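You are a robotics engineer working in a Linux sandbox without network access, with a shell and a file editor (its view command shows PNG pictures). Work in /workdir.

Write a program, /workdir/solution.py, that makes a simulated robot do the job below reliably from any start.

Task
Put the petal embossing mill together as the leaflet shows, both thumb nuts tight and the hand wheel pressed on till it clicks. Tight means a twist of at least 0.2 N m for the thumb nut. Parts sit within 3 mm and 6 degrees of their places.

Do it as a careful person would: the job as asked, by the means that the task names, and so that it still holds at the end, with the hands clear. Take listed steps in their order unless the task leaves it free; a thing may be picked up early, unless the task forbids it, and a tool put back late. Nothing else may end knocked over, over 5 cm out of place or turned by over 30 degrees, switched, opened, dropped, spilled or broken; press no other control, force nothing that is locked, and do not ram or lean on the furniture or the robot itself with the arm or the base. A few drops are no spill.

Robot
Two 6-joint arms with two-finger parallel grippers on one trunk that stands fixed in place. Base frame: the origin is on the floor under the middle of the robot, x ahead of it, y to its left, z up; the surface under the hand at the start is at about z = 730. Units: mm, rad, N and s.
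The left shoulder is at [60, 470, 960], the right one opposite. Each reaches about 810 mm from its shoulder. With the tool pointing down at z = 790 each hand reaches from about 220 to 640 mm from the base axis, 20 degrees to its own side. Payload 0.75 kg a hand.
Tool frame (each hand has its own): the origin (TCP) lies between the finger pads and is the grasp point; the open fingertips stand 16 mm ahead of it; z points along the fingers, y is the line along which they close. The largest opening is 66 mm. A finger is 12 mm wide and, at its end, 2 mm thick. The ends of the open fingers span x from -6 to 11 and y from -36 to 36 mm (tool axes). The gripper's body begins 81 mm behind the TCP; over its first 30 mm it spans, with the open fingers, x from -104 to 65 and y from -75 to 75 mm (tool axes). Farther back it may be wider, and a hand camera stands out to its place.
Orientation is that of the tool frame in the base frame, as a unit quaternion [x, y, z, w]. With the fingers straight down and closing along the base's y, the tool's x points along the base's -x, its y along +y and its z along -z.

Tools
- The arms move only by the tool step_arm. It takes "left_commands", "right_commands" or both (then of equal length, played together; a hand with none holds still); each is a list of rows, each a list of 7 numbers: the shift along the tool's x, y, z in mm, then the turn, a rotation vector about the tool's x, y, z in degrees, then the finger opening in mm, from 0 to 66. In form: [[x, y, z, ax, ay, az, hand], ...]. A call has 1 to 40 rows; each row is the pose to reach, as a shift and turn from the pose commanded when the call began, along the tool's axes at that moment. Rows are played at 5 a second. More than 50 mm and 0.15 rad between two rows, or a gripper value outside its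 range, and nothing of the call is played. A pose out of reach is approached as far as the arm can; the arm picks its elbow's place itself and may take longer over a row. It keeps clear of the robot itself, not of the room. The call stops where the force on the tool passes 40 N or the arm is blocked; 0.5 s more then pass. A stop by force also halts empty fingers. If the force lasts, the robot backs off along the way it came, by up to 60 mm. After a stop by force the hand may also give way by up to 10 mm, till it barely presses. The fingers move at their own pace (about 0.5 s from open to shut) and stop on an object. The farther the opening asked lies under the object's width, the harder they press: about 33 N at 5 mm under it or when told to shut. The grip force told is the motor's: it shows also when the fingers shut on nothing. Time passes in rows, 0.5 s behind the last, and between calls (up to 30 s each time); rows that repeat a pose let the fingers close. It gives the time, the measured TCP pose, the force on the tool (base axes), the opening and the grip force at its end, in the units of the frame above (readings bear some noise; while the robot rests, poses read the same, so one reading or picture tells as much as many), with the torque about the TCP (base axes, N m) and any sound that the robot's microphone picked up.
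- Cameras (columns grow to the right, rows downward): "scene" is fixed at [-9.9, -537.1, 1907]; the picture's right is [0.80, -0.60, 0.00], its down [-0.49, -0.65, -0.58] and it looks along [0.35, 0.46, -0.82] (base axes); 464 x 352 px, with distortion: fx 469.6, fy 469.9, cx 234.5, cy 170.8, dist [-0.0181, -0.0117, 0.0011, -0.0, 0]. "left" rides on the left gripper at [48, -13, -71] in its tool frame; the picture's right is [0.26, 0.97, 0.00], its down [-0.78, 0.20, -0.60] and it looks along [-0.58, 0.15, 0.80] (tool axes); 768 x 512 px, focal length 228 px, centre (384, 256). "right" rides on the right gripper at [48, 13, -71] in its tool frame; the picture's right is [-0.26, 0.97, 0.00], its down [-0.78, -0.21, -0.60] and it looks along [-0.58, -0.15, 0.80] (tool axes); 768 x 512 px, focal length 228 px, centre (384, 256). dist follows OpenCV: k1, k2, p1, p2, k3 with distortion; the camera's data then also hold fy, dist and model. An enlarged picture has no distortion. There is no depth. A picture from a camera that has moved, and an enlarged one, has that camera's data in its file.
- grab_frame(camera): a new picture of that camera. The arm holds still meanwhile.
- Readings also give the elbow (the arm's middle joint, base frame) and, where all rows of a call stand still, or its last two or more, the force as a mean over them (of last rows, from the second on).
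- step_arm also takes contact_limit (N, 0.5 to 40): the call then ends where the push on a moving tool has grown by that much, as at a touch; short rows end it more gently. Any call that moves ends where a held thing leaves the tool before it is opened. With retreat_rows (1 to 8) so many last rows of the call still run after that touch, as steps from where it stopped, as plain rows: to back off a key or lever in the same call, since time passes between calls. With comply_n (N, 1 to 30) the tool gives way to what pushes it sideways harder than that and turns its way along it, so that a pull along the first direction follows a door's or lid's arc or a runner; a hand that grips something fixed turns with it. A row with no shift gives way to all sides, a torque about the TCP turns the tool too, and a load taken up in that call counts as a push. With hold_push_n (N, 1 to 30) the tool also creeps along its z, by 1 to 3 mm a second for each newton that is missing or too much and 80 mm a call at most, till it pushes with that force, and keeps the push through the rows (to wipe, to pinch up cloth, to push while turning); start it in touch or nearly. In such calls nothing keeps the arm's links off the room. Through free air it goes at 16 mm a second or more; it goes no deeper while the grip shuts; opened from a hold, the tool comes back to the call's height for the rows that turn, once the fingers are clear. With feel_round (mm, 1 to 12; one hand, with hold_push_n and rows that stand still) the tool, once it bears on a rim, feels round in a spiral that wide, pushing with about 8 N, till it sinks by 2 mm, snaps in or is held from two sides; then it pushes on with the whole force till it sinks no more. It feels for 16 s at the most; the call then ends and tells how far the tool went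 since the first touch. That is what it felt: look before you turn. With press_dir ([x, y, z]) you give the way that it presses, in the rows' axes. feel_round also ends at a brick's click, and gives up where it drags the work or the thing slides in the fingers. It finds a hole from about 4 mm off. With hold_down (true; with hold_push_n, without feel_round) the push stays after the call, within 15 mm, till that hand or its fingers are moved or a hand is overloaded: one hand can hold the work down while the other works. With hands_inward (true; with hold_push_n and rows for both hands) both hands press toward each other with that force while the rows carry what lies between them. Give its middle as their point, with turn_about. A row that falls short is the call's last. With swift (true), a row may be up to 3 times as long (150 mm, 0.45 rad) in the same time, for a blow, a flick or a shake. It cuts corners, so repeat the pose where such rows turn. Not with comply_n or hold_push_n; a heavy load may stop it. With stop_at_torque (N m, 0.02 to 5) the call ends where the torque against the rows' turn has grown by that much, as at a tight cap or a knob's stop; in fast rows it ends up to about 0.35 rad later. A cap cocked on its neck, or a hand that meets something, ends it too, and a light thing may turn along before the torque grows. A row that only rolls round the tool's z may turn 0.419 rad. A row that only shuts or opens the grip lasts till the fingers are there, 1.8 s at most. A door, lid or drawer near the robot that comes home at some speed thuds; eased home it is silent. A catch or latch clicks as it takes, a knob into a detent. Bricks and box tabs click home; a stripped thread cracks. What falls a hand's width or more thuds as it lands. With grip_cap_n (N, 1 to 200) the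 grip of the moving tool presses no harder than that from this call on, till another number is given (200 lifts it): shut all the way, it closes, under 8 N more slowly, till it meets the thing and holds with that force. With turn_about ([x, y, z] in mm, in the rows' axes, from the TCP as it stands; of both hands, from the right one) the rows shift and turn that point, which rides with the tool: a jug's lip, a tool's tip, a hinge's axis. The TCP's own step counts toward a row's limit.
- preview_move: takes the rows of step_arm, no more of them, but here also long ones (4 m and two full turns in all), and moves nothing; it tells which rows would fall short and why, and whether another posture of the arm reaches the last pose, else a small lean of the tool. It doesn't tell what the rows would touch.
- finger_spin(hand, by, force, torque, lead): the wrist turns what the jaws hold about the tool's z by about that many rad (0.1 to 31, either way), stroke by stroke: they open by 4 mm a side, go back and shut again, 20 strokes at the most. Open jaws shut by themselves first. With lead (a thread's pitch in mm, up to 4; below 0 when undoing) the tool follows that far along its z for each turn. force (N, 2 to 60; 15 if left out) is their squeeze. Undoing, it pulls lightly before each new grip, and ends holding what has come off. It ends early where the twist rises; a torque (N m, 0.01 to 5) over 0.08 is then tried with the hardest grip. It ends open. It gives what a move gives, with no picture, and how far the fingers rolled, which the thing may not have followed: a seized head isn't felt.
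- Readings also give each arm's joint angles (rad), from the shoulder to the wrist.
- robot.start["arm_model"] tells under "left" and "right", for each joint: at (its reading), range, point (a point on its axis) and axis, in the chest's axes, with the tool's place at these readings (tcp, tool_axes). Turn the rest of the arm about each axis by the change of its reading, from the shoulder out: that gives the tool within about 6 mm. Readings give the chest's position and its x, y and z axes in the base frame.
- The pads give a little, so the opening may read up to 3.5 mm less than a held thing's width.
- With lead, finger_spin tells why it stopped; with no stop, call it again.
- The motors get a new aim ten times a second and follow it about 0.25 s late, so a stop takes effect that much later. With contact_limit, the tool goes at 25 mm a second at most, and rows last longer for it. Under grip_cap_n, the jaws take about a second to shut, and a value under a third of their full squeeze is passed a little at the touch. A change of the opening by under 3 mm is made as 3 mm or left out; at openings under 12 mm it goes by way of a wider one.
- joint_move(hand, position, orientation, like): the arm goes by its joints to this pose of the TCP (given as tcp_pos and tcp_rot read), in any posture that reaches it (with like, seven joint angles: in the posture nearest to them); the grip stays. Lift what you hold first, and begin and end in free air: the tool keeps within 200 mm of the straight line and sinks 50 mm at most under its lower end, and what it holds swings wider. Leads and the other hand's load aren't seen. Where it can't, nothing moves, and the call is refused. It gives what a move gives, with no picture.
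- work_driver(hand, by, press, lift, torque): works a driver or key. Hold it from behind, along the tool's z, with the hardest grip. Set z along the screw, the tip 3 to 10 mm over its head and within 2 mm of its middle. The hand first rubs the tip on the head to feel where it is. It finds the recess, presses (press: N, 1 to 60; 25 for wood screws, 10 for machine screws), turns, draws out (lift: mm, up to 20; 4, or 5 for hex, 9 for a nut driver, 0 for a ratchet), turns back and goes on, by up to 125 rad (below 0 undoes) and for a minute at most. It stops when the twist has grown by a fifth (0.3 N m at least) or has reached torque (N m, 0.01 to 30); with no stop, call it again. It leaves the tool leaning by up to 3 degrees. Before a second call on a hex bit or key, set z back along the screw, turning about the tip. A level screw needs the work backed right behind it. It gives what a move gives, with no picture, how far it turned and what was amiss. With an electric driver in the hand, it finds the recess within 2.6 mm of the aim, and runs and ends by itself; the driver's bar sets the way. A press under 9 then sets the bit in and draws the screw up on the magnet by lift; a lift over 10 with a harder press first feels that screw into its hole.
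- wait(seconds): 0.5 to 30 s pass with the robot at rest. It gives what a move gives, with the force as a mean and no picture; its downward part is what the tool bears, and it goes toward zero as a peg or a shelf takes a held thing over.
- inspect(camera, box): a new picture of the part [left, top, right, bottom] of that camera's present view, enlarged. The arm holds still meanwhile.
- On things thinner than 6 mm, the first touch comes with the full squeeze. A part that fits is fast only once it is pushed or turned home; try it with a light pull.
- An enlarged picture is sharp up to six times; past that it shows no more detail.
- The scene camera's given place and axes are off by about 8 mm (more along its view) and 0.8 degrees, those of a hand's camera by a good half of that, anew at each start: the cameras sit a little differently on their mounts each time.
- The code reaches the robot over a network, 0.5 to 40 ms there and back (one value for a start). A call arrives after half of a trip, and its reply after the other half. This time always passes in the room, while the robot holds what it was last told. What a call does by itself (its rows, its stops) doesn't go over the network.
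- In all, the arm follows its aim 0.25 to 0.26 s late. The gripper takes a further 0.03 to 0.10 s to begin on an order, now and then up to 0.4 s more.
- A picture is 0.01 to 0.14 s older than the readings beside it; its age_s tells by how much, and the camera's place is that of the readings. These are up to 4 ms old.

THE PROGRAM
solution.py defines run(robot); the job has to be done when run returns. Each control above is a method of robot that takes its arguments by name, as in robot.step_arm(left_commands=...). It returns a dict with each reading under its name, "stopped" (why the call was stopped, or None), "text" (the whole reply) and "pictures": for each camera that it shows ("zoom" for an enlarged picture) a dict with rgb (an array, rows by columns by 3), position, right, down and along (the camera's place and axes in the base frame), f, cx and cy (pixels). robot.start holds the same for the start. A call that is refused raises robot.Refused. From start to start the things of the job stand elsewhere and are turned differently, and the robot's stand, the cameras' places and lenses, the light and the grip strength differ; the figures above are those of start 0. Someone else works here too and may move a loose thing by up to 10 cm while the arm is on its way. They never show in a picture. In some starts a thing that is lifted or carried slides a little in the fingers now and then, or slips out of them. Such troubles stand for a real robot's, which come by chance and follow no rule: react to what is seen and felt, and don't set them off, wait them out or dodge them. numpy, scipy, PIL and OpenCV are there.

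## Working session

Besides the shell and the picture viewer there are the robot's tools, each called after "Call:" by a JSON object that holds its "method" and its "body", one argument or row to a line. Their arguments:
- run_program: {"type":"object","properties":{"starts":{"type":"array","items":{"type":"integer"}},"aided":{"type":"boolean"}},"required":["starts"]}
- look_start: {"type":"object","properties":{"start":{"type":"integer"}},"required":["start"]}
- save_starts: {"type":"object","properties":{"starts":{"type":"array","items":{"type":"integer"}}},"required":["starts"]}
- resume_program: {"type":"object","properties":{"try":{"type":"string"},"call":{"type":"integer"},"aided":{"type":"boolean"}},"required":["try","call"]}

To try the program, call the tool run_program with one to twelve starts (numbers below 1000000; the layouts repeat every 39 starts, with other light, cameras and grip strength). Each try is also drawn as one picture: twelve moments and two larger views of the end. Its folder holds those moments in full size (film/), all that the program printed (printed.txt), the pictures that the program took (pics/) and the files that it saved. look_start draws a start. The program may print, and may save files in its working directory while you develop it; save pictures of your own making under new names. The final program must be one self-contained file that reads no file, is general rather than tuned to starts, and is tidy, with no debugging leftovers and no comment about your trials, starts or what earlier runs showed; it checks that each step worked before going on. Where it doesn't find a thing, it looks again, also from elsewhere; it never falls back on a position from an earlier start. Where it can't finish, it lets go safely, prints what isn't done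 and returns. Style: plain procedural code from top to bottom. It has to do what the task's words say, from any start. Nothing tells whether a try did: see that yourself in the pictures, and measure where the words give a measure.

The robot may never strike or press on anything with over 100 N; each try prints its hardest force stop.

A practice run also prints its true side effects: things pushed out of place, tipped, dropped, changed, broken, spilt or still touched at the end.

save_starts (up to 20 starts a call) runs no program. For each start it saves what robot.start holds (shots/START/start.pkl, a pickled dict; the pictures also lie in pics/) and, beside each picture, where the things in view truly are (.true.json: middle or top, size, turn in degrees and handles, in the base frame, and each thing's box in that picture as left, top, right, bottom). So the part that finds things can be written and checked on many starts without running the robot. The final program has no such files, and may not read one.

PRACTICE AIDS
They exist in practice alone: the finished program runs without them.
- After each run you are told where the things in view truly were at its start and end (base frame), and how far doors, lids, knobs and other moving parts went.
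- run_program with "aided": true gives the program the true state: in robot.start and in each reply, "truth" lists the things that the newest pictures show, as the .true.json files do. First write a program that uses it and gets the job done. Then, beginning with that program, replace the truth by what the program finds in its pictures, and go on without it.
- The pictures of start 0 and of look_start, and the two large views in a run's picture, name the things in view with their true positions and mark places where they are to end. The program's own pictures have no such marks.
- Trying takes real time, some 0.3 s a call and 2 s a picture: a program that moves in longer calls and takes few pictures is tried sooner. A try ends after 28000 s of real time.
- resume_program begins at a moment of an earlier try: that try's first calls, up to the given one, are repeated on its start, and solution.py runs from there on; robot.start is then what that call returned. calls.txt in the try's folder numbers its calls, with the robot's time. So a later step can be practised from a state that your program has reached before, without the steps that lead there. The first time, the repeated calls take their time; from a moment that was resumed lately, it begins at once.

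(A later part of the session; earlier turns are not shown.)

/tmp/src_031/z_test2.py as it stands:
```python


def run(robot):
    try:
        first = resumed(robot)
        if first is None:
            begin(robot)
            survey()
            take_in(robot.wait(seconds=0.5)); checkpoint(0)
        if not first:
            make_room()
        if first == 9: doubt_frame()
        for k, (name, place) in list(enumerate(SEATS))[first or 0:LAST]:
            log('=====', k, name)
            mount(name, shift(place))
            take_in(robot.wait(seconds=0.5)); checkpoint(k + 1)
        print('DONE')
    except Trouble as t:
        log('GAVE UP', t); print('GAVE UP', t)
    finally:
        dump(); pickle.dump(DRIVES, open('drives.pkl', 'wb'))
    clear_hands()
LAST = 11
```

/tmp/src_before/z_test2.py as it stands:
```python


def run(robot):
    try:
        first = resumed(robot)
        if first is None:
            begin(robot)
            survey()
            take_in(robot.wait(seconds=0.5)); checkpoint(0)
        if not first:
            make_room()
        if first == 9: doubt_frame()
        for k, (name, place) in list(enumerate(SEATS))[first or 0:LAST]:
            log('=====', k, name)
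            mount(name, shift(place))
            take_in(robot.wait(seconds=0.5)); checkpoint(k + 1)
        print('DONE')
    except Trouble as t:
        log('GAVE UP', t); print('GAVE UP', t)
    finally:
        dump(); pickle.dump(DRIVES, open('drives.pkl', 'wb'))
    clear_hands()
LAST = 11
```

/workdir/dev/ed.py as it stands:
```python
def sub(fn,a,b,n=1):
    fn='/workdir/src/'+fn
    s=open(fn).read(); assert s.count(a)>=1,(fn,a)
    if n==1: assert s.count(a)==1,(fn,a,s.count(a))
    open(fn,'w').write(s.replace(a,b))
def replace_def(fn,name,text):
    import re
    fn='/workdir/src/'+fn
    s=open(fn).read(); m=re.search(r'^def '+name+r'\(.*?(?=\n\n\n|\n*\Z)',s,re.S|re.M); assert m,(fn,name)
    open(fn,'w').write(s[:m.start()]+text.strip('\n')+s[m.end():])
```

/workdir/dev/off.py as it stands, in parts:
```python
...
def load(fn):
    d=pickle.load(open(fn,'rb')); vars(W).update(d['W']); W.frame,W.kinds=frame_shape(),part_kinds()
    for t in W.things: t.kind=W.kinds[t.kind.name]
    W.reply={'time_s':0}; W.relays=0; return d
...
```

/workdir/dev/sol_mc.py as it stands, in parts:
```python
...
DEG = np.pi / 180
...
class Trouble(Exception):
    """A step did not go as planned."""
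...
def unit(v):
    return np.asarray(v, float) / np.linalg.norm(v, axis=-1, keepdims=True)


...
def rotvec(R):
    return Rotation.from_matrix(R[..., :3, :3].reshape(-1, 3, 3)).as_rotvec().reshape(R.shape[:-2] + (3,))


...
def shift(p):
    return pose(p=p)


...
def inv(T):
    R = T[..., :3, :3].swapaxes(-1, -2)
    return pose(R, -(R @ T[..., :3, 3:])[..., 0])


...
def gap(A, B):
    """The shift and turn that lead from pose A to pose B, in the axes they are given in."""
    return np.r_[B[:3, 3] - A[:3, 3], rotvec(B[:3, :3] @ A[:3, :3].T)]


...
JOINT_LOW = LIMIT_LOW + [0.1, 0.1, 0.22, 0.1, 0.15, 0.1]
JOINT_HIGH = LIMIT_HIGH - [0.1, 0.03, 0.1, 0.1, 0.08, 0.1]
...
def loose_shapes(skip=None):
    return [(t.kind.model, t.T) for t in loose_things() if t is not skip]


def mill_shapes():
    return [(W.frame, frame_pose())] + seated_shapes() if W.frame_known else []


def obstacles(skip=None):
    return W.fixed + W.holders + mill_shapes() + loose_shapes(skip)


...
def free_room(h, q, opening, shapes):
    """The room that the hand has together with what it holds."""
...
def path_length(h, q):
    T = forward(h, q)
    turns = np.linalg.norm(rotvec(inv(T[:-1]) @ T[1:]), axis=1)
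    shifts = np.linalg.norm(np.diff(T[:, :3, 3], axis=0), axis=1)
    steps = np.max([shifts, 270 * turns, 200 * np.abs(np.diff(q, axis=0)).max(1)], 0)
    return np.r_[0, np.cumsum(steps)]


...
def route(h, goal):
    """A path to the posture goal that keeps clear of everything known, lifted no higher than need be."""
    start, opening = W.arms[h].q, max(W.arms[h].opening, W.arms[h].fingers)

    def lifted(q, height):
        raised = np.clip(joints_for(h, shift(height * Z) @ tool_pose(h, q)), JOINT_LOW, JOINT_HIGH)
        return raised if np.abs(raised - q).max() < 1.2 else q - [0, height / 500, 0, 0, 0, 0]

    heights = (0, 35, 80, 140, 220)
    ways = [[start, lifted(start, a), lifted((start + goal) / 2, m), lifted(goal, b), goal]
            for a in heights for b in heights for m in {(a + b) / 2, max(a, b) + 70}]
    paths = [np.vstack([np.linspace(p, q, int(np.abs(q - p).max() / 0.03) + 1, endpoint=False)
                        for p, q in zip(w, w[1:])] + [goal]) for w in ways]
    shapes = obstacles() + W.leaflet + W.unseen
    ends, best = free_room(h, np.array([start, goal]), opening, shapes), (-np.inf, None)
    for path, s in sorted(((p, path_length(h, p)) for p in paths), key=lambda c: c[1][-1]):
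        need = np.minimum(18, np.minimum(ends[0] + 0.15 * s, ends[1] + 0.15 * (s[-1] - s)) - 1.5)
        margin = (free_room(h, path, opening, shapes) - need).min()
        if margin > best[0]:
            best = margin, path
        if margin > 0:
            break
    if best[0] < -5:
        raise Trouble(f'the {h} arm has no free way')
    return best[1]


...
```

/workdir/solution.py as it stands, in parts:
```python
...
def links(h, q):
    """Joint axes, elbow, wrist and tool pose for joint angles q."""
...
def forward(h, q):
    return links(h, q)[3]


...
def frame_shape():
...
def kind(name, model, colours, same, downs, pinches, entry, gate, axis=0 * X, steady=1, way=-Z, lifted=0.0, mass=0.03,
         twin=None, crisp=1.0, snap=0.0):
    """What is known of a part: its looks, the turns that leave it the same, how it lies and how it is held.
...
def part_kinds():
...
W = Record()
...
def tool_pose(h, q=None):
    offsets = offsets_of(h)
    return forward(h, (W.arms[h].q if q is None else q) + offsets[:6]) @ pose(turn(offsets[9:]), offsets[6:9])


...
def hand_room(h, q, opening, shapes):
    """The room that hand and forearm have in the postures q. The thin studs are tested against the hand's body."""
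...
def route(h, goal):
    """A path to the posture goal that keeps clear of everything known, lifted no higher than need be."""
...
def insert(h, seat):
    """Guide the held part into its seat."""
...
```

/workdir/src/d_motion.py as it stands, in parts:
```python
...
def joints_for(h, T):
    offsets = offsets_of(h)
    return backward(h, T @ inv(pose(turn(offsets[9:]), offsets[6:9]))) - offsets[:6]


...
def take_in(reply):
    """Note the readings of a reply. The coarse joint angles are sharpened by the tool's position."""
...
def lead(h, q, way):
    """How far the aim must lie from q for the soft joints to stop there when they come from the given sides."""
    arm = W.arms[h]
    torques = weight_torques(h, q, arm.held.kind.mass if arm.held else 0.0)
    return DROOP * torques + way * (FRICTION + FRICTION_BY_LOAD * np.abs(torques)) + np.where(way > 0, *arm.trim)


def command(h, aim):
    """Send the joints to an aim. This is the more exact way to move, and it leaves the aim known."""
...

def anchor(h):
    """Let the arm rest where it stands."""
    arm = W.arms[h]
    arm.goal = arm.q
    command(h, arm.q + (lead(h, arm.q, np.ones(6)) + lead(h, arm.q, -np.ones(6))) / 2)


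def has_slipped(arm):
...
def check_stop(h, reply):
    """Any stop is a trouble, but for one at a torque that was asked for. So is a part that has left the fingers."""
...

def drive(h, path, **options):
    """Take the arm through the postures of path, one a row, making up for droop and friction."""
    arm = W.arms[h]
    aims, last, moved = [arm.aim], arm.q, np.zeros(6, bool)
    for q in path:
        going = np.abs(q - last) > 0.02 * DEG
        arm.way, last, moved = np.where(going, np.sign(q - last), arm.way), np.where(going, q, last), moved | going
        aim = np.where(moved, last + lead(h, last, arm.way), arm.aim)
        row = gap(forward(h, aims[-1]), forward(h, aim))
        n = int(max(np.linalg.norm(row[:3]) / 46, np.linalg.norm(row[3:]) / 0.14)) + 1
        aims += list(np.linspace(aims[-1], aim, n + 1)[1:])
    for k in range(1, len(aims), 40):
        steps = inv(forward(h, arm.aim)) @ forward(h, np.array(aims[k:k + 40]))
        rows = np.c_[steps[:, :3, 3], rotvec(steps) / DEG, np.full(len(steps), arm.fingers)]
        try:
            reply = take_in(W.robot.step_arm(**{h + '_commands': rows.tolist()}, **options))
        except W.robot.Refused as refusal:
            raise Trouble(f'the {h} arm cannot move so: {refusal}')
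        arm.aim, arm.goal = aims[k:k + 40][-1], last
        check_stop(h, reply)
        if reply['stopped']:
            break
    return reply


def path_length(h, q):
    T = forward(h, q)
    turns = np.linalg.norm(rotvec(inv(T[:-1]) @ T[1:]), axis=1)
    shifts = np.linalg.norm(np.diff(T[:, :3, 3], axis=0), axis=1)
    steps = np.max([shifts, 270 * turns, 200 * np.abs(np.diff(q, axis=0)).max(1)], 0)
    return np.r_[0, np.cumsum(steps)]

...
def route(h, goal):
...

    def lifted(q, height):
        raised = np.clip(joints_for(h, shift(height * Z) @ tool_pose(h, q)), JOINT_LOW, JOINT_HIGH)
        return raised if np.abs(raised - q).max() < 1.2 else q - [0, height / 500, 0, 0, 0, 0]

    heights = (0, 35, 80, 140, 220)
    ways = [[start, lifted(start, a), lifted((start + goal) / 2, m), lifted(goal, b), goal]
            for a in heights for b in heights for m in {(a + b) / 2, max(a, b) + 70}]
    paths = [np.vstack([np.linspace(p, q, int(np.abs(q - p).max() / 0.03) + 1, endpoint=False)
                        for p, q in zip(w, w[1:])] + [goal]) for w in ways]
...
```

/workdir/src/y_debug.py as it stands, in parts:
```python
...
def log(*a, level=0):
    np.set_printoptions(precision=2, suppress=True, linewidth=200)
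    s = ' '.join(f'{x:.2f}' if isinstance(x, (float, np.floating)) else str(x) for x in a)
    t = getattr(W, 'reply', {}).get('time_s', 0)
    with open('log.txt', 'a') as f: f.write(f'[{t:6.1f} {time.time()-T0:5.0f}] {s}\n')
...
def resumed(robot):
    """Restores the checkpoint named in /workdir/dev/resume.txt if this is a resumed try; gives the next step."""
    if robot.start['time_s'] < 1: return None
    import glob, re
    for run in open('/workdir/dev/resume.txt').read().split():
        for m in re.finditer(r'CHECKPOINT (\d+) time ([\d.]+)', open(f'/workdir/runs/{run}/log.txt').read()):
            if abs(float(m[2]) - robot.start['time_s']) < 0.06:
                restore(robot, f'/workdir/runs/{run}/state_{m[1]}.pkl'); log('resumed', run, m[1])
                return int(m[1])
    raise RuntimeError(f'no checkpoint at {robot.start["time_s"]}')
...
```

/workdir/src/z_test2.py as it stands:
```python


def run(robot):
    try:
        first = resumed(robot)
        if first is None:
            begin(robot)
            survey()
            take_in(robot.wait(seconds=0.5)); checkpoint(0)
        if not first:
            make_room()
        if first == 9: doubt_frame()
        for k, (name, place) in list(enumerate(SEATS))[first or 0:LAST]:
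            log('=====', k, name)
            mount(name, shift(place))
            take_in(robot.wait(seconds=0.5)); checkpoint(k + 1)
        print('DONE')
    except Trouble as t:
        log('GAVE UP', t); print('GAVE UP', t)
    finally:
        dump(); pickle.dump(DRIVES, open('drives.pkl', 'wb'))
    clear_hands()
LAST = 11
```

```bash
cd /workdir; cat src/a_geom.py | sed -n 60,153p; for r in runs/043_*; do echo $r $(grep -c "relay plan" $r/log.txt) $(grep TROUBLE $r/log.txt | cut -c16-90 | sed 's/TROUBLE//' | tr '\n' ';' | cut -c1-300); done
```

```text
    return np.asarray(points, float) @ T[..., :3, :3].swapaxes(-1, -2) + T[..., None, :3, 3]


def nudge(T, d, centre):
    """T turned by d[3:] about a centre and shifted by d[:3]."""
    R = turn(d[3:])
    return pose(R, centre - R @ centre + d[:3]) @ T


def gap(A, B):
    """The shift and turn that lead from pose A to pose B, in the axes they are given in."""
    return np.r_[B[:3, 3] - A[:3, 3], rotvec(B[:3, :3] @ A[:3, :3].T)]


def between(A, B, s):
    d, s = gap(A, B), np.asarray(s, float)[..., None]
    return pose(turn(s * d[3:]) @ A[:3, :3], A[:3, 3] + s * d[:3])


def arc(T, centre, angle):
    """Poses that take T round an upright axis through centre, at most six degrees apart."""
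    return shift(centre) @ spin(np.outer(np.linspace(0, angle, int(abs(angle) / (6 * DEG)) + 2), Z)) @ shift(-centre) @ T


def align(a, b):
    """The shortest turn from direction a to direction b."""
    c = np.cross(a, b)
    return turn(c / (np.linalg.norm(c) + 1e-12) * np.arctan2(np.linalg.norm(c), a @ b))


def pointing(yaw, tilt=0.0, roll=0.0):
    """Tool axes with the fingers down, leaning by tilt toward the compass direction yaw."""
    return turn(np.multiply.outer(yaw, Z)) @ turn(np.multiply.outer(np.pi - tilt, Y)) @ turn(np.multiply.outer(roll, Z))


# ---------------------------------------------------------------- arm kinematics

SIDE = {'left': 1, 'right': -1}
UPPER, FORE, HAND, KINK = 305.9, 300.0, 199.7, 0.1974
LIMIT_LOW = np.array([-3.03, -1.79, 0.3, -3.03, 0.04, -3.04])
LIMIT_HIGH = np.array([3.03, 1.215, 3.08, 3.03, 2.18, 3.04])
JOINT_LOW = LIMIT_LOW + [0.1, 0.1, 0.22, 0.1, 0.15, 0.1]
JOINT_HIGH = LIMIT_HIGH - [0.1, 0.03, 0.1, 0.1, 0.08, 0.1]
CAMERA_MOUNT = {'left': pose(turn(np.array([-31.16, -23.98, 72.4]) * DEG), [48.0, -12.6, -70.8]),
                'right': pose(turn(np.array([-25.69, -33.39, 100.79]) * DEG), [48.0, 12.9, -70.6])}


def shoulder(h):
    return np.array([60.0, 470.0 * SIDE[h], 960.0])


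def links(h, q):
    """Joint axes, elbow, wrist and tool pose for joint angles q."""
    s, q = SIDE[h], np.moveaxis(np.asarray(q, float), -1, 0)[..., None]
    waist = turn(-s * q[0] * Z)
    upper = waist @ turn((q[1] + KINK) * Y)
    fore = upper @ turn((q[2] - KINK) * Y) @ turn(-s * q[3] * Z)
    tool = fore @ turn(q[4] * Y) @ turn(-s * q[5] * Z)
    elbow = shoulder(h) + UPPER * upper[..., 2]
    wrist = elbow + FORE * fore[..., 2]
    axes = np.stack([-s * waist[..., 2], waist[..., 1], waist[..., 1], -s * fore[..., 2], fore[..., 1], -s * tool[..., 2]], -2)
    return axes, elbow, wrist, pose(tool, wrist + HAND * tool[..., 2])


def forward(h, q):
    return links(h, q)[3]


def lever_arms(h, q):
    """How the tool's position changes with each joint."""
    axes, elbow, wrist, T = links(h, q)
    return np.cross(axes, T[:3, 3] - np.array([shoulder(h), shoulder(h), elbow, elbow, wrist, wrist])).T


def backward(h, T):
    """Joint angles for tool poses; out of reach, the elbow comes out straight."""
    s = SIDE[h]
    w = T[..., :3, 3] - HAND * T[..., :3, 2] - shoulder(h)
    bend = np.arccos(np.clip(((w * w).sum(-1) - UPPER ** 2 - FORE ** 2) / (2 * UPPER * FORE), -1, 1))
    azimuth = np.arctan2(w[..., 1], w[..., 0])
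    lean = np.arctan2(np.hypot(w[..., 0], w[..., 1]), w[..., 2]) - np.arctan2(FORE * np.sin(bend), UPPER + FORE * np.cos(bend))
    M = turn(np.multiply.outer(-lean - bend, Y)) @ turn(np.multiply.outer(-azimuth, Z)) @ T[..., :3, :3]
    return np.stack([-s * azimuth, lean - KINK, bend + KINK, -s * np.arctan2(M[..., 1, 2], M[..., 0, 2]),
                     np.arccos(np.clip(M[..., 2, 2], -1, 1)), -s * np.arctan2(M[..., 2, 1], -M[..., 2, 0])], -1)


def weight_torques(h, q, load=0.0):
    """Torques (N m) that the arm's weight and a load (kg) put on the joints."""
    axes, elbow, wrist, T = links(h, q)
    base = shoulder(h) + 0 * elbow
    pivots = np.stack([base, base, elbow, elbow, wrist, wrist], -2)
    masses = [(0.8, (base + elbow) / 2, 2), (0.9, (elbow + wrist) / 2, 3),
              (1.0, wrist + 80 * T[..., :3, 2], 6), (load, T[..., :3, 3], 6)]
    return sum(-0.00981 * m * np.cross(axes, at[..., None, :] - pivots)[..., 2] * (np.arange(6) < n) for m, at, n in masses)
runs/043_start236 2
runs/043_start239 4
runs/043_start251 0
runs/043_start254 0
runs/043_start255 4
runs/043_start256 0
runs/043_start258 5 the rubber roller lies differently now;
runs/043_start260 2
runs/043_start261 9 the right arm was stopped: stopped in row 5 (right hand): the held ; the fingers missed the thumb nut; the thumb nut is not where it was; the fingers missed the thumb nut; there is no way to take the thumb nut; the left arm cannot move so: row 6 steps farther than a row can; no; the left arm cannot
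runs/043_start265 2
runs/043_start267 2 the right arm was stopped: stopped in row 6 (right hand): the held ; the feed table is not where it was;
runs/043_start269 3 the rubber roller lies differently now; the left arm was stopped: stopped in row 6 (left hand): the held th;
```

```bash
cd /workdir; ls runs/043_start261 | grep -v show | tr '\n' ' '; ls runs/043_start261/pics | tail -5; tail -12 runs/043_start261/log.txt | cut -c1-200; cat > /tmp/a261.py <<'EOF'
import sys,pickle,numpy as np
sys.path.insert(0,'/workdir'); np.set_printoptions(precision=2,suppress=True,linewidth=200)
import solution as S
from solution import *
S.log=lambda *a,**k:None
kinds=part_kinds()
d=pickle.load(open('/workdir/runs/043_start261/state.pkl','rb'))
vars(W).update(d['W']); W.frame,W.kinds=frame_shape(),kinds
for t in W.things: t.kind=kinds[t.kind.name]
for h,a in W.arms.items(): print(h,'q',a.q,'aim',a.aim,'goal',a.goal,tool_pose(h)[:3,3],tool_pose(h,a.aim)[:3,3])
for k in d['kept'][-5:]: print(k['n'],k['hand'],k['t'],k['q'],forward(k['hand'],k['q'])[:3,3])
a=W.arms['left']; q0=[k['q'] for k in d['kept'] if k['t']<991][-1]; goal=a.goal; a.q=q0
p=route('left',goal)
for q in p[::4]:
    T=tool_pose('left',q); print(q,T[:3,3],T[:3,2],'stand room',hand_room('left',q[None],23,W.fixed[:1]),'wrist',links('left',q)[2])
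EOF
python3 /tmp/a261.py
```

```text
calls.txt drives.pkl film film.png log.txt pics printed.txt solution.py state.pkl state_0.pkl state_1.pkl state_2.pkl state_3.pkl state_4.pkl state_5.pkl state_6.pkl state_7.pkl state_8.pkl 627_zoom.png
629_left.json
629_left.png
630_zoom.json
630_zoom.png
[1016.1  1703] TROUBLE the left arm cannot move so: row 6 steps farther than a row can; nothing moved
[1021.8  1704] back out [30.  0.  0.] [   4.37    9.35   36.61  323.48 1841.37 3551.86 4144.51 3551.86 1841.37  323.48   36.61    9.35   19.08   37.18  296.4  1156.72 1539.35 1156.72  296.4    37.18  
[1021.8  1709] relay plan 27.33 [358.64 365.02 752.35] up [-1.  -0.1  0. ]
[1021.8  1715] TROUBLE the left arm cannot move so: row 6 steps farther than a row can; nothing moved
[1021.8  1715] GAVE UP the left arm cannot move so: row 6 steps farther than a row can; nothing moved
[1021.8  1717] relay plan 28.72 [369.84 355.83 752.35] up [-1.  -0.1  0. ]
[1029.8  1722] back out [30.  0.  0.] [   0.      0.61    9.97  150.75 1458.6  3013.92 3548.03 3013.92 1458.6   150.75    9.97    0.61    3.09   10.2   142.28  882.4  1188.48  882.4   142.28   10.2   
[1029.8  1723] back out [30.  0.  0.] [   0.      0.61    9.97  150.75 1458.6  3013.92 3548.03 3013.92 1458.6   150.75    9.97    0.61    3.09   10.2   142.28  882.4  1188.48  882.4   142.28   10.2   
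[1029.8  1723] back out [30.  0.  0.] [   0.      0.61    9.97  150.75 1458.6  3013.92 3548.03 3013.92 1458.6   150.75    9.97    0.61    3.09   10.2   142.28  882.4  1188.48  882.4   142.28   10.2   
[1029.8  1724] back out [30.  0.  0.] [   0.      0.61    9.97  150.75 1458.6  3013.92 3548.03 3013.92 1458.6   150.75    9.97    0.61    3.09   10.2   142.28  882.4  1188.48  882.4   142.28   10.2   
[1029.8  1724] back out [30.  0.  0.] [   0.      0.61    9.97  150.75 1458.6  3013.92 3548.03 3013.92 1458.6   150.75    9.97    0.61    3.09   10.2   142.28  882.4  1188.48  882.4   142.28   10.2   
[1029.8  1725] back out [30.  0.  0.] [   0.      0.61    9.97  150.75 1458.6  3013.92 3548.03 3013.92 1458.6   150.75    9.97    0.61    3.09   10.2   142.28  882.4  1188.48  882.4   142.28   10.2   
left q [ 1.01  0.85  1.27  0.79  1.4  -2.02] aim [-0.1   0.45  2.1   0.85  1.2  -2.47] goal [-0.1   0.45  2.1   0.85  1.2  -2.47] [192.67 -15.24 819.24] [364.67 358.47 823.65]
right q [ 0.08 -0.39  2.14  0.03  1.19  0.12] aim [ 0.08 -0.4   2.13  0.02  1.2   0.13] goal [ 0.09 -0.38  2.13  0.02  1.2   0.13] [ 338.77 -445.21 1010.95] [ 339.55 -445.43 1017.03]
172 left 982.7 [ 0.95  0.95  1.18  0.75  1.43 -2.07] [229.63   1.01 790.15]
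173 left 984.4 [ 0.98  0.97  1.22  0.78  1.37 -2.09] [211.31  -1.41 767.43]
174 left 990.4 [ 1.01  0.93  1.26  0.8   1.35 -2.07] [194.51  -8.36 783.18]
175 left 993.8 [ 1.01  0.86  1.26  0.8   1.4  -2.02] [194.16 -10.19 815.82]
176 left 993.8 [ 1.01  0.86  1.26  0.8   1.4  -2.02] [194.05 -10.16 815.82]
[ 1.01  0.93  1.26  0.8   1.35 -2.07] [193.88 -12.88 781.69] [-0.69 -0.2  -0.69] stand room [-0.16] wrist [336.6   29.29 918.36]
[ 1.01  0.82  1.26  0.79  1.43 -1.99] [194.46 -14.19 835.23] [-0.69 -0.2  -0.69] stand room [-2.98] wrist [337.38  28.05 971.82]
[ 0.95  0.73  1.3   0.78  1.47 -1.96] [217.63   1.73 872.84] [-0.68 -0.24 -0.69] stand room [23.38] wrist [ 358.27   51.2  1009.47]
[ 0.84  0.66  1.37  0.78  1.49 -1.97] [260.66  35.02 894.29] [-0.66 -0.31 -0.69] stand room [25.] wrist [ 395.81   99.   1030.51]
[ 0.72  0.58  1.43  0.78  1.5  -1.97] [297.18  72.77 914.51] [-0.62 -0.38 -0.69] stand room [25.] wrist [ 425.33  150.64 1050.34]
[ 0.6   0.5   1.5   0.77  1.52 -1.98] [326.75 113.73 933.39] [-0.58 -0.44 -0.68] stand room [25.] wrist [ 446.46  204.72 1068.86]
[ 0.48  0.42  1.57  0.77  1.53 -1.99] [349.16 156.62 950.85] [-0.53 -0.5  -0.68] stand room [25.] wrist [ 459.07  259.81 1085.96]
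[ 0.37  0.41  1.67  0.78  1.48 -2.07] [368.25 197.47 931.77] [-0.48 -0.56 -0.67] stand room [25.] wrist [ 467.23  312.99 1065.34]
[ 0.25  0.42  1.78  0.8   1.41 -2.17] [380.35 239.19 901.89] [-0.42 -0.62 -0.67] stand room [25.] wrist [ 466.84  365.59 1034.2 ]
[ 0.13  0.43  1.88  0.81  1.34 -2.27] [383.74 281.28 873.61] [-0.35 -0.66 -0.67] stand room [25.] wrist [ 456.66  416.35 1005.42]
[ 0.02  0.44  1.99  0.83  1.27 -2.37] [378.53 321.9  847.36] [-0.28 -0.69 -0.67] stand room [25.] wrist [437.45 463.34 979.38]
[-0.1   0.45  2.1   0.85  1.2  -2.47] [365.22 359.25 823.6 ] [-0.22 -0.71 -0.67] stand room [25.] wrist [410.33 504.85 956.39]
```

View /workdir/runs/043_start261/film.png

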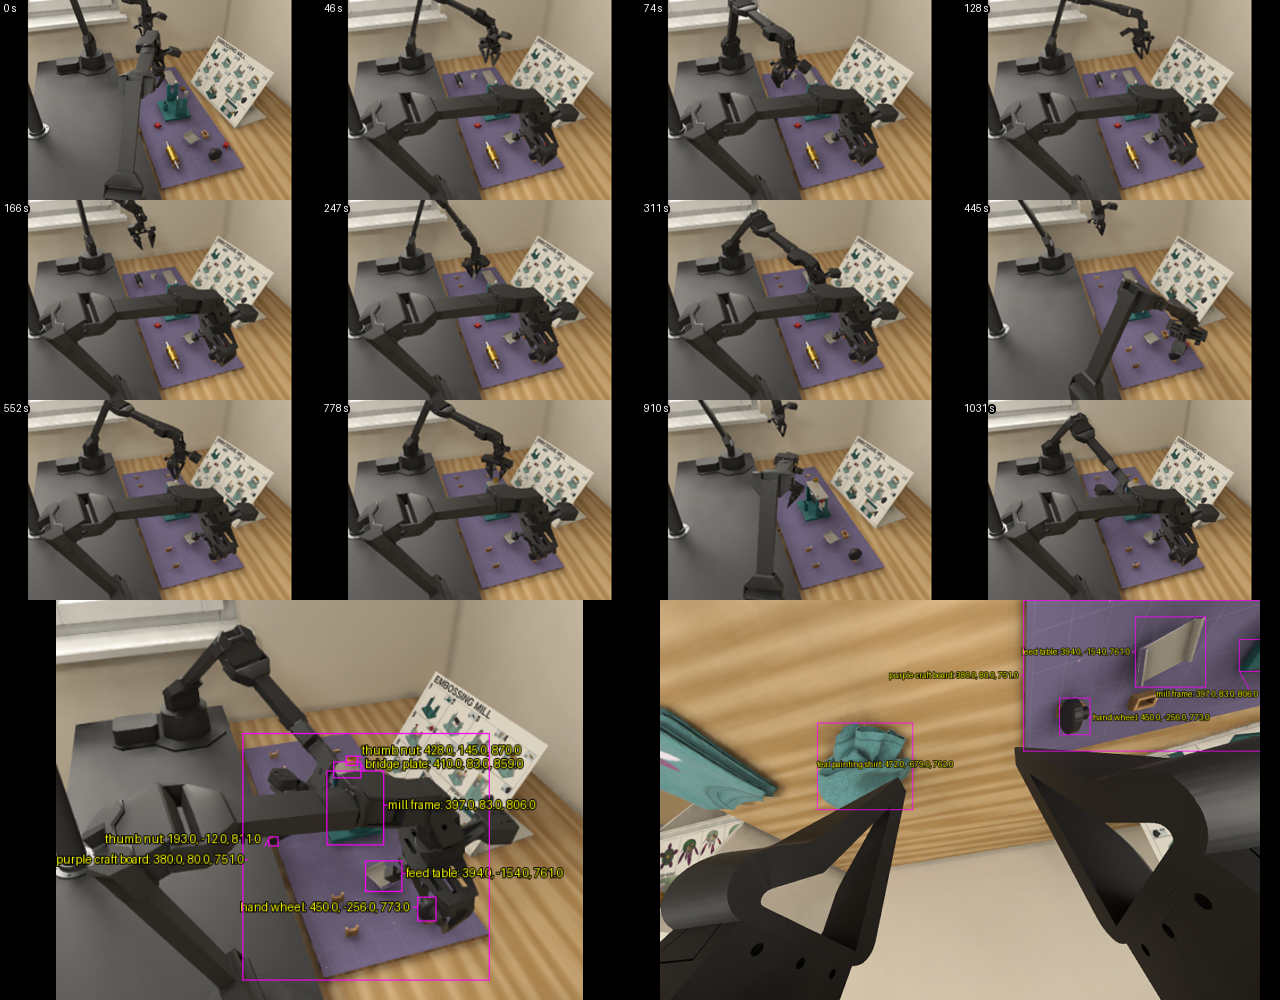

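```bash
cd /workdir; cat > /tmp/e3.py <<'EOF'
import sys; sys.path.insert(0,'/workdir/dev')
from ed import *
replace_def('d_motion.py','anchor','''
def anchor(h):
    """Let the arm rest where it stands."""
    arm = W.arms[h]
    arm.goal, arm.aim = arm.q, arm.q + (lead(h, arm.q, np.ones(6)) + lead(h, arm.q, -np.ones(6))) / 2
    command(h, arm.aim)
''')
replace_def('d_motion.py','drive','''
def drive(h, path, **options):
    """Take the arm through the postures of path, one a row, making up for droop and friction."""
    arm = W.arms[h]
    aims, goals, moved = [arm.aim], [arm.q], np.zeros(6, bool)
    for q in path:
        going = np.abs(q - goals[-1]) > 0.02 * DEG
        arm.way, goal, moved = np.where(going, np.sign(q - goals[-1]), arm.way), np.where(going, q, goals[-1]), moved | going
        aim = np.where(moved, goal + lead(h, goal, arm.way), arm.aim)
        row = gap(forward(h, aims[-1]), forward(h, aim))
        n = int(max(np.linalg.norm(row[:3]) / 46, np.linalg.norm(row[3:]) / 0.14)) + 1
        aims += list(np.linspace(aims[-1], aim, n + 1)[1:])
        goals += list(np.linspace(goals[-1], goal, n + 1)[1:])
    for k in range(1, len(aims), 40):
        steps = inv(forward(h, arm.aim)) @ forward(h, np.array(aims[k:k + 40]))
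        rows = np.c_[steps[:, :3, 3], rotvec(steps) / DEG, np.full(len(steps), arm.fingers)]
        try:
            reply = take_in(W.robot.step_arm(**{h + '_commands': rows.tolist()}, **options))
        except W.robot.Refused as refusal:
            raise Trouble(f'the {h} arm cannot move so: {refusal}')
        arm.aim, arm.goal = aims[k:k + 40][-1], goals[k:k + 40][-1]
        check_stop(h, reply)
        if reply['stopped']:
            break
        if np.linalg.norm(gap(tool_pose(h), tool_pose(h, arm.goal))[:3]) > 10: log('SHORT', gap(tool_pose(h), tool_pose(h, arm.goal))[:3], len(aims), reply['text'][:300].replace('\\n', ' | ')) #D
        if np.linalg.norm(gap(tool_pose(h), tool_pose(h, arm.goal))[:3]) > 30:
            anchor(h)
            raise Trouble(f'the {h} arm has fallen short')
    return reply
''')
sub('d_motion.py','''    def lifted(q, height):
        raised = np.clip(joints_for(h, shift(height * Z) @ tool_pose(h, q)), JOINT_LOW, JOINT_HIGH)
        return raised if np.abs(raised - q).max() < 1.2 else q - [0, height / 500, 0, 0, 0, 0]

    heights = (0, 35, 80, 140, 220)
    ways = [[start, lifted(start, a), lifted((start + goal) / 2, m), lifted(goal, b), goal]
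            for a in heights for b in heights for m in {(a + b) / 2, max(a, b) + 70}]
''','''    def lifted(q, rise):
        raised = np.clip(joints_for(h, shift(rise) @ tool_pose(h, q)), JOINT_LOW, JOINT_HIGH)
        return raised if np.abs(raised - q).max() < 1.2 else q - [0, rise[2] / 500, 0, 0, 0, 0]

    rises, back = [height * Z for height in (0, 35, 80, 140, 220)], -80 * tool_pose(h)[:3, 2]
    ways = [[start, lifted(start, a), lifted((start + goal) / 2, m * Z), lifted(goal, b), goal]
            for a in rises + [back] for b in rises for m in {(a[2] + b[2]) / 2, max(a[2], b[2]) + 70}]
''')
EOF
python3 /tmp/e3.py; ./build.sh z_test2.py; python3 /tmp/a261.py | tail -14; grep -h "too deep" runs/043_*/log.txt | awk '{print $(NF-1), $NF}' | python3 -c "
import sys,numpy as np
d=np.loadtxt(sys.stdin); print(len(d), np.percentile(d,[0,5,50,95,100],0).T)"
```

```text
2275 ../solution.py
175 left 993.8 [ 1.01  0.86  1.26  0.8   1.4  -2.02] [194.16 -10.19 815.82]
176 left 993.8 [ 1.01  0.86  1.26  0.8   1.4  -2.02] [194.05 -10.16 815.82]
[ 1.01  0.93  1.26  0.8   1.35 -2.07] [193.88 -12.88 781.69] [-0.69 -0.2  -0.69] stand room [-0.16] wrist [336.6   29.29 918.36]
[ 1.01  0.82  1.26  0.79  1.43 -1.99] [194.46 -14.19 835.23] [-0.69 -0.2  -0.69] stand room [-2.98] wrist [337.38  28.05 971.82]
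[ 0.95  0.73  1.3   0.78  1.47 -1.96] [217.63   1.73 872.84] [-0.68 -0.24 -0.69] stand room [23.38] wrist [ 358.27   51.2  1009.47]
[ 0.84  0.66  1.37  0.78  1.49 -1.97] [260.66  35.02 894.29] [-0.66 -0.31 -0.69] stand room [25.] wrist [ 395.81   99.   1030.51]
[ 0.72  0.58  1.43  0.78  1.5  -1.97] [297.18  72.77 914.51] [-0.62 -0.38 -0.69] stand room [25.] wrist [ 425.33  150.64 1050.34]
[ 0.6   0.5   1.5   0.77  1.52 -1.98] [326.75 113.73 933.39] [-0.58 -0.44 -0.68] stand room [25.] wrist [ 446.46  204.72 1068.86]
[ 0.48  0.42  1.57  0.77  1.53 -1.99] [349.16 156.62 950.85] [-0.53 -0.5  -0.68] stand room [25.] wrist [ 459.07  259.81 1085.96]
[ 0.37  0.41  1.67  0.78  1.48 -2.07] [368.25 197.47 931.77] [-0.48 -0.56 -0.67] stand room [25.] wrist [ 467.23  312.99 1065.34]
[ 0.25  0.42  1.78  0.8   1.41 -2.17] [380.35 239.19 901.89] [-0.42 -0.62 -0.67] stand room [25.] wrist [ 466.84  365.59 1034.2 ]
[ 0.13  0.43  1.88  0.81  1.34 -2.27] [383.74 281.28 873.61] [-0.35 -0.66 -0.67] stand room [25.] wrist [ 456.66  416.35 1005.42]
[ 0.02  0.44  1.99  0.83  1.27 -2.37] [378.53 321.9  847.36] [-0.28 -0.69 -0.67] stand room [25.] wrist [437.45 463.34 979.38]
[-0.1   0.45  2.1   0.85  1.2  -2.47] [365.22 359.25 823.6 ] [-0.22 -0.71 -0.67] stand room [25.] wrist [410.33 504.85 956.39]
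147 [[-1.62  -0.787 -0.04   0.607  1.57 ]
 [-0.5   -0.467 -0.11   0.302  0.5  ]]
```

```bash
cd /workdir; cat >> /tmp/a261.py <<'EOF'
print('----')
sh=obstacles()+W.leaflet+W.unseen
T=tool_pose('left')
for name,d in (('back',-T[:3,2]),('up',Z),('mix',unit(Z-T[:3,2]))):
    q=joints_for('left',shift(np.outer(np.arange(0,90,10),d))@T)
    print(name,free_room('left',q,23,sh),free_room('left',q,23,W.fixed),free_room('left',q,23,mill_shapes()))
print(free_room('left',p[:14],23,sh), path_length('left',p)[:14], a.held is not None, a.opening, a.fingers)
EOF
python3 /tmp/a261.py | tail -6
```

```text
[-0.1   0.45  2.1   0.85  1.2  -2.47] [365.22 359.25 823.6 ] [-0.22 -0.71 -0.67] stand room [25.] wrist [410.33 504.85 956.39]
----
back [-18.92 -12.    -5.09   1.83   8.75  15.66  22.39  18.53  13.07] [-0.84  2.71  9.64 16.56 23.49 25.   25.   25.   25.  ] [24.52 18.78 24.49 17.66 19.9  17.46 22.39 18.53 13.07]
up [-18.92  -8.92  -4.22  -4.22  -4.22  -4.22  -3.55  -1.19   6.97] [-0.84 -4.22 -4.22 -4.22 -4.22 -4.22 -3.55 -1.19  6.97] [24.52 25.   25.   25.   25.   25.   25.   25.   25.  ]
mix [-18.92  -9.72  -0.53   7.08  10.85  14.61  18.38  22.15  25.  ] [-0.84 -0.45  3.31  7.08 10.85 14.61 18.38 22.15 25.  ] [24.52 25.   25.   25.   25.   25.   25.   25.   25.  ]
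[-18.92  -5.48  -3.65  -3.58  -3.65  -0.93   6.97  12.59  22.5   25.    25.    25.    25.    25.  ] [  0.    13.42  26.79  40.11  53.39  66.62  79.8   94.79 109.66 124.41 139.02 153.5  167.85 182.06] True 22.4 0.0
```

```bash
cd /workdir; cat >> /tmp/a261.py <<'EOF'
print('====')
for nm,l in (('fixed',W.fixed),('holders',W.holders),('loose',loose_shapes()),('leaf',W.leaflet),('unseen',W.unseen)):
    for m,U in l:
        r=free_room('left',a.q[None],23,[(m,U)])[0]
        if r<25: print(nm,r,U[:3,3],m.low,m.high)
print([(t.kind.name,t.T[:3,3].round(),t is a.held) for t in W.things if t.seat is None])
EOF
python3 /tmp/a261.py | sed -n '/====/,$p'; cat src/e_world.py | sed -n '/^def forget/,/^def begin/p' | head -150
```

```text
====
fixed -0.8392399720015078 [0. 0. 0.] [-300. -640.  780.] [ 182.  640. 1000.]
fixed 21.080971044528383 [381.79  78.84 739.14] [-170. -410.   -9.] [170. 410.   0.]
unseen -18.919028955471617 [381.79  78.84 739.14] [-220. -520.    0.] [260. 520.  40.]
[('feed table', array([ 398., -158.,  736.]), False), ('hand wheel', array([ 454., -241.,  778.]), False), ('thumb nut', array([197.,  -3., 743.]), True)]
def forget(thing, T):
    """Strike a part from the list, to be looked for first where it was last thought to be."""
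    W.things = [t for t in W.things if t is not thing]
    W.lost_at = middle_of(thing.kind.model, T) * [1, 1, 0] + W.board[2, 3] * Z


def scan(V, lenient=False):
    """Bring the list of loose parts up to date with a whole picture just taken. Only if lenient do half hidden ones count,
    and those that lie on the frame.
    """
    for thing in loose_things():
        pixel, x = project(V, middle_of(thing.kind.model, thing.T)[None])
        if 30 < x[0, 2] < 450 and (pixel > 25).all() and (pixel < V.size - 25).all():
            inside, _, in_view = coverage(V, thing.kind.model, thing.T, thing.kind.colours, covers(V, thing) + mill_shapes())
            if in_view > 0.7 and inside < 0.2 and not find_again(thing, [look_at(V.hand, thing)]):
                log('gone', thing.kind.name, inside) #D
                forget(thing, thing.T)
    close_ups, by_hand = [], silhouette(V, V.own[:1], 5)
    for name, areas in BLOB_AREAS.items():
        kind = W.kinds[name]
        unexplained = ~silhouette(V, covers(V) + (seated_shapes() if lenient else mill_shapes()), 2)
        for place, pixels in blobs(V, colours(V)[kind.colours[0]] & unexplained, W.board[2, 3] + 15, areas):
            x = carry(inv(W.board), [place])[0]
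            whole = (pixels > 1).all() and (pixels < V.size - 2).all() and not by_hand[pixels[:, 1], pixels[:, 0]].any()
            within = -215 < x[0] < 215 + 60 * lenient and abs(x[1]) < 560 and np.linalg.norm(place - V.eye) < 480
            if missing(name) <= 0 or not whole or not within:
                continue
            size = 1.35 * kind.model.radius + 10
            near = [U for U, p, r in close_ups if np.linalg.norm(p - place) < 10 and size <= r < 1.7 * size]
            U = near[0] if near else look(V.hand, place, size)
            close_ups.append((U, place, size))
            T = identify(U, kind, place, lenient)
            if T is not None and all(np.linalg.norm(middle_of(*s) - middle_of(kind.model, T)) > 14 for s in loose_shapes()):
                W.things.append(Record(kind=kind, T=T, seat=None, made_way_for=None))
                note_holder(kind, T)
                log('found', name, middle_of(kind.model, T), 'up', T[2, :3], 'yaw', np.arctan2(T[1, 0], T[0, 0]) / DEG) #D
    note_wood(V, ~silhouette(V, covers(V) + mill_shapes(), 3))


BOARD = shape([box(-170, 170, -410, 410, -BOARD_THICKNESS, 0)], step=6)
WALL = solid([box(-600, 900, 560, 900, -90, 900)])


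def find_board(views):
    """Fit the board to the purple in the views; behind it the leaflet stands."""
    points = []
    for V in map(place_view, views):
        for _, pixels in blobs(V, colours(V)['board'], W.state[26], (15000, np.inf)):
            points.append(on_plane(V, pixels[::5], W.state[26])[:, :2])
    if not points:
        raise Trouble('the board is not to be seen')
    centre, size, angle = cv2.minAreaRect(np.vstack(points).astype(np.float32))
    yaw = ((angle + 90 * (size[0] > size[1]) + 90) % 180 - 90) * DEG
    T = pose(turn(yaw * Z), np.r_[centre, W.state[26]])
    W.board = refine(views, BOARD, T, belief(T, [30, 30, 0.1], [0.01, 0.01, 3]), [], (16, 10, 6, 3, 2)).T
    W.fixed = [(STAND, np.eye(4)), (BOARD, W.board), (solid([box(-600, 900, -1200, 1200, -90, -BOARD_THICKNESS)]), W.board),
               (WALL, W.board)]
    W.leaflet = [(solid([prism([[205, -9], [400, 270], [500, 270], [500, -9]], 1, -330, 330)]), W.board)]
    W.unseen = [(solid([box(-220, 260, -520, 520, 0, 40)]), W.board)]
    log('board', W.board[:3, 3], rotvec(W.board) / DEG, size) #D


def search(names, places=None):
    """Look over the board, from ever new sides, until no part of these kinds is missing."""
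    tried = []
    grid = [(0, 270), (0, -270), (110, 0), (-130, 0), (130, 330), (130, -330), (-140, 330), (-140, -330), (130, 150), (130, -150)]
    targets = list(places or []) + list(carry(W.board, np.c_[grid, np.zeros(len(grid))]))
    for k, target in enumerate(targets + targets):
        if all(missing(n) <= 0 for n in names):
            return True
        try:
            scan(look(go_and_see(target, 290, tried)), k >= len(targets))
        except Trouble as trouble:
            log('search:', trouble) #D
            continue
    return all(missing(n) <= 0 for n in names)


def survey():
    """Find the frame, calibrate both arms on it, then find the board and the parts."""
    tried, wide = [], []
    found = any(find_frame(hand_view(h, W.robot.start['pictures'][h])) for h in SIDE)
    for x, y in [(460, 110), (460, -110), (460, 330), (460, -330), (380, 0), (560, 0)]:
        found = found or find_frame(look(go_and_see(np.array([x, y, TABLE_Z]), 380, tried)))
    if not found:
        raise Trouble('the frame is not to be seen')
    for h in ('right', 'left'):
        tried, sightings = [], 0
        while sightings < 3:
            if len(tried) > 7:
                raise Trouble(f'the {h} arm cannot be calibrated on the frame')
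            centre = middle_of(W.frame, frame_pose())
            wide.append(look(go_and_see(centre, 270, tried, [h])))
            sightings += sight_frame([look(h, centre, 130), wide[-1]], reach=40) is not None or find_frame(place_view(wide[-1]))
    find_board(wide)
    scan(wide[-1])
    search(W.kinds)


def begin(robot):
```

```bash
cd /workdir; cat > /tmp/e4.py <<'EOF'
import sys; sys.path.insert(0,'/workdir/dev')
from ed import *
sub('d_motion.py','''    shapes = obstacles() + W.leaflet + W.unseen
    ends, best = free_room(h, np.array([start, goal]), opening, shapes), (-np.inf, None)
    for path, s in sorted(((p, path_length(h, p)) for p in paths), key=lambda c: c[1][-1]):
        need = np.minimum(18, np.minimum(ends[0] + 0.15 * s, ends[1] + 0.15 * (s[-1] - s)) - 1.5)
        margin = (free_room(h, path, opening, shapes) - need).min()
        if margin > best[0]:
            best = margin, path
        if margin > 0:
            break
    if best[0] < -5:
        raise Trouble(f'the {h} arm has no free way')
''','''    groups, best = (obstacles() + W.leaflet, W.unseen), (-np.inf, None)
    for path, s in sorted(((p, path_length(h, p)) for p in paths), key=lambda c: c[1][-1]):
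        room = np.array([free_room(h, path, opening, shapes) for shapes in groups])
        need = np.minimum(18, np.minimum(room[:, :1] + 0.15 * s, room[:, -1:] + 0.15 * (s[-1] - s)) - 1.5)
        margin = (room - need).min()
        if margin > best[0] and (room - need.min(0)).min() > -5:
            best = margin, path
        if margin > 0:
            break
    if best[1] is None:
        raise Trouble(f'the {h} arm has no free way')
    if best[0] < 0: log('   tight route', best[0]) #D
''')
EOF
python3 /tmp/e4.py; ./build.sh z_test2.py; python3 /tmp/a261.py | sed -n '/^176/,/----/p'; ./build_final.sh /workdir/dev/sol_mc.py; (timeout 280 python3 dev/t_all.py 3 2 5 17 20 21 > /tmp/o1 2>&1 &  timeout 280 python3 dev/t_all.py 4 0 3 28 36 38 > /tmp/o2 2>&1; wait); cut -c1-220 /tmp/o1 /tmp/o2
```

```text
2276 ../solution.py
176 left 993.8 [ 1.01  0.86  1.26  0.8   1.4  -2.02] [194.05 -10.16 815.82]
[ 1.01  0.93  1.26  0.8   1.35 -2.07] [193.88 -12.88 781.69] [-0.69 -0.2  -0.69] stand room [-0.16] wrist [336.6   29.29 918.36]
[ 0.93  0.84  1.26  0.8   1.42 -2.01] [230.73  -2.84 830.3 ] [-0.68 -0.26 -0.68] stand room [25.] wrist [371.57  51.28 964.87]
[ 0.83  0.72  1.26  0.8   1.52 -1.94] [274.63  20.92 894.12] [-0.66 -0.33 -0.67] stand room [25.] wrist [ 411.07   89.65 1026.74]
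[ 0.72  0.6   1.26  0.8   1.61 -1.87] [310.39  54.77 955.85] [-0.63 -0.4  -0.67] stand room [25.] wrist [ 440.49  136.46 1087.66]
[ 0.61  0.48  1.26  0.8   1.7  -1.8 ] [ 336.18   96.37 1014.54] [-0.59 -0.45 -0.67] stand room [25.] wrist [ 458.21  189.26 1146.76]
[ 0.51  0.36  1.26  0.8   1.79 -1.73] [ 350.76  143.09 1069.3 ] [-0.55 -0.5  -0.67] stand room [25.] wrist [ 463.2   245.3  1203.21]
[ 0.4   0.27  1.32  0.79  1.83 -1.72] [ 361.84  187.71 1090.91] [-0.49 -0.54 -0.68] stand room [25.] wrist [ 463.75  299.24 1225.86]
[ 0.29  0.21  1.44  0.79  1.8  -1.77] [ 373.32  228.38 1082.04] [-0.44 -0.59 -0.68] stand room [25.] wrist [ 463.98  349.81 1216.53]
[ 0.18  0.16  1.55  0.78  1.77 -1.82] [ 378.36  268.46 1072.19] [-0.38 -0.63 -0.67] stand room [25.] wrist [ 456.84  398.52 1206.33]
[ 0.07  0.1   1.66  0.77  1.73 -1.88] [ 377.26  306.88 1061.41] [-0.32 -0.67 -0.67] stand room [25.] wrist [ 442.81  444.21 1195.3 ]
[-0.04  0.04  1.78  0.76  1.7  -1.93] [ 370.52  342.64 1049.75] [-0.25 -0.7  -0.67] stand room [25.] wrist [ 422.54  485.84 1183.47]
[-0.1   0.06  1.87  0.77  1.63 -2.02] [ 373.28  358.11 1018.5 ] [-0.21 -0.72 -0.66] stand room [25.] wrist [ 417.81  505.59 1150.24]
[-0.1   0.17  1.93  0.79  1.52 -2.14] [383.17 356.71 966.75] [-0.21 -0.73 -0.65] stand room [25.] wrist [ 426.54  506.46 1096.15]
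[-0.1   0.27  1.99  0.81  1.4  -2.26] [384.42 356.51 914.01] [-0.2  -0.73 -0.65] stand room [25.] wrist [ 427.19  506.53 1043.11]
[-0.1   0.37  2.05  0.83  1.28 -2.38] [376.79 357.59 861.68] [-0.21 -0.72 -0.66] stand room [25.] wrist [420.21 505.83 992.32]
----
2162 /workdir/dev/sol_mc.py
2 251s room:moved,pl,down,moved,ROUGHl,down
0 50s room:ROUGHr,down 1r 3r
3 91s room:moved,pl,down,pr,SHOVE,down
28 102s room:pr,down,pl,SHOVE,down 1:pl,down,pl,down,pl 3r
```

```bash
cd /workdir; pgrep -af "t_all|t_loop" ; sed -n 40,70p dev/t_all.py | cut -c1-260; cat > /tmp/prof.py <<'EOF'
import sys
src=open('/workdir/dev/t_all.py').read()
head,tail=src.split("for k in ([int(a)")
exec(head)
R=[]; r0=S.route; f0=S.free_room; C=[0]
def fr(*a): C[0]+=1; return f0(*a)
S.free_room=fr
def route(h,q):
    t=time.process_time(); C[0]=0
    try: return r0(h,q)
    finally: R.append((time.process_time()-t,C[0]//2))
exec("for k in ([int(a)"+tail)
R=np.array(R); print('routes',len(R),'time',R[:,0].sum(),'max',R[:,0].max(),'paths tried',R[:,1].astype(int).tolist())
EOF
(timeout 200 python3 /tmp/prof.py 0 17 > /tmp/o1 2>&1 & timeout 200 python3 /tmp/prof.py 0 2 > /tmp/o2 2>&1; wait); cut -c1-400 /tmp/o1 /tmp/o2
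```

```text
  see_again=lambda t:True,search=lambda *a:True,shove=shove,recover=lambda:None,forget=forget)
files={}
for f in sorted(glob.glob('/workdir/runs/029_start*/state_0.pkl')+glob.glob('/workdir/runs/03*_start*/state_0.pkl')):
    d=pickle.load(open(f,'rb'))['W']
    if len(d['things'])==11 or int(f.split('start')[1].split('/')[0])%39 not in files: files[int(f.split('start')[1].split('/')[0])%39]=f
kinds=part_kinds()
for k in ([int(a) for a in sys.argv[2:]] or sorted(files)):
    vars(W).update(pickle.load(open(files[k],'rb'))['W']); W.frame,W.kinds,W.relays,W.lost_at=frame_shape(),kinds,0,None
    for t in W.things: t.made_way_for=None; t.kind=kinds[t.kind.name]
    t0=time.time(); out=[]
    try:
        N.clear(); make_room(); out.append('room:'+','.join(N))
        for i,(name,place) in enumerate(SEATS):
            N.clear()
            if not any(t.kind.name==name and t.seat is None for t in W.things): W.things.append(Record(kind=kinds[name],T=np.eye(4),seat=shift(place))); continue
            mount(name,shift(place))
            if N.count('down')>1 or any(n[0].isupper() for n in N): out.append(f'{i}:'+','.join(N))
            elif 'down' in N: out.append(f'{i}r')
    except Trouble as e: out.append(f'FAIL {i} {e} '+','.join(N[:12]))
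    print(k,'%.0fs'%(time.time()-t0),' '.join(out),flush=True)
17 38s room:
routes 22 time 5.439634323999998 max 1.4371809300000002 paths tried [1, 8, 8, 1, 1, 11, 6, 14, 1, 12, 1, 3, 1, 6, 2, 3, 1, 4, 1, 3, 1, 1]
2 77s room:ROUGHr,down,ROUGHl,down 4r
routes 28 time 11.940152305000034 max 2.4070575089999977 paths tried [2, 23, 21, 19, 2, 9, 13, 5, 1, 4, 5, 3, 1, 2, 1, 1, 1, 6, 1, 6, 5, 7, 1, 9, 1, 2, 1, 60]
```

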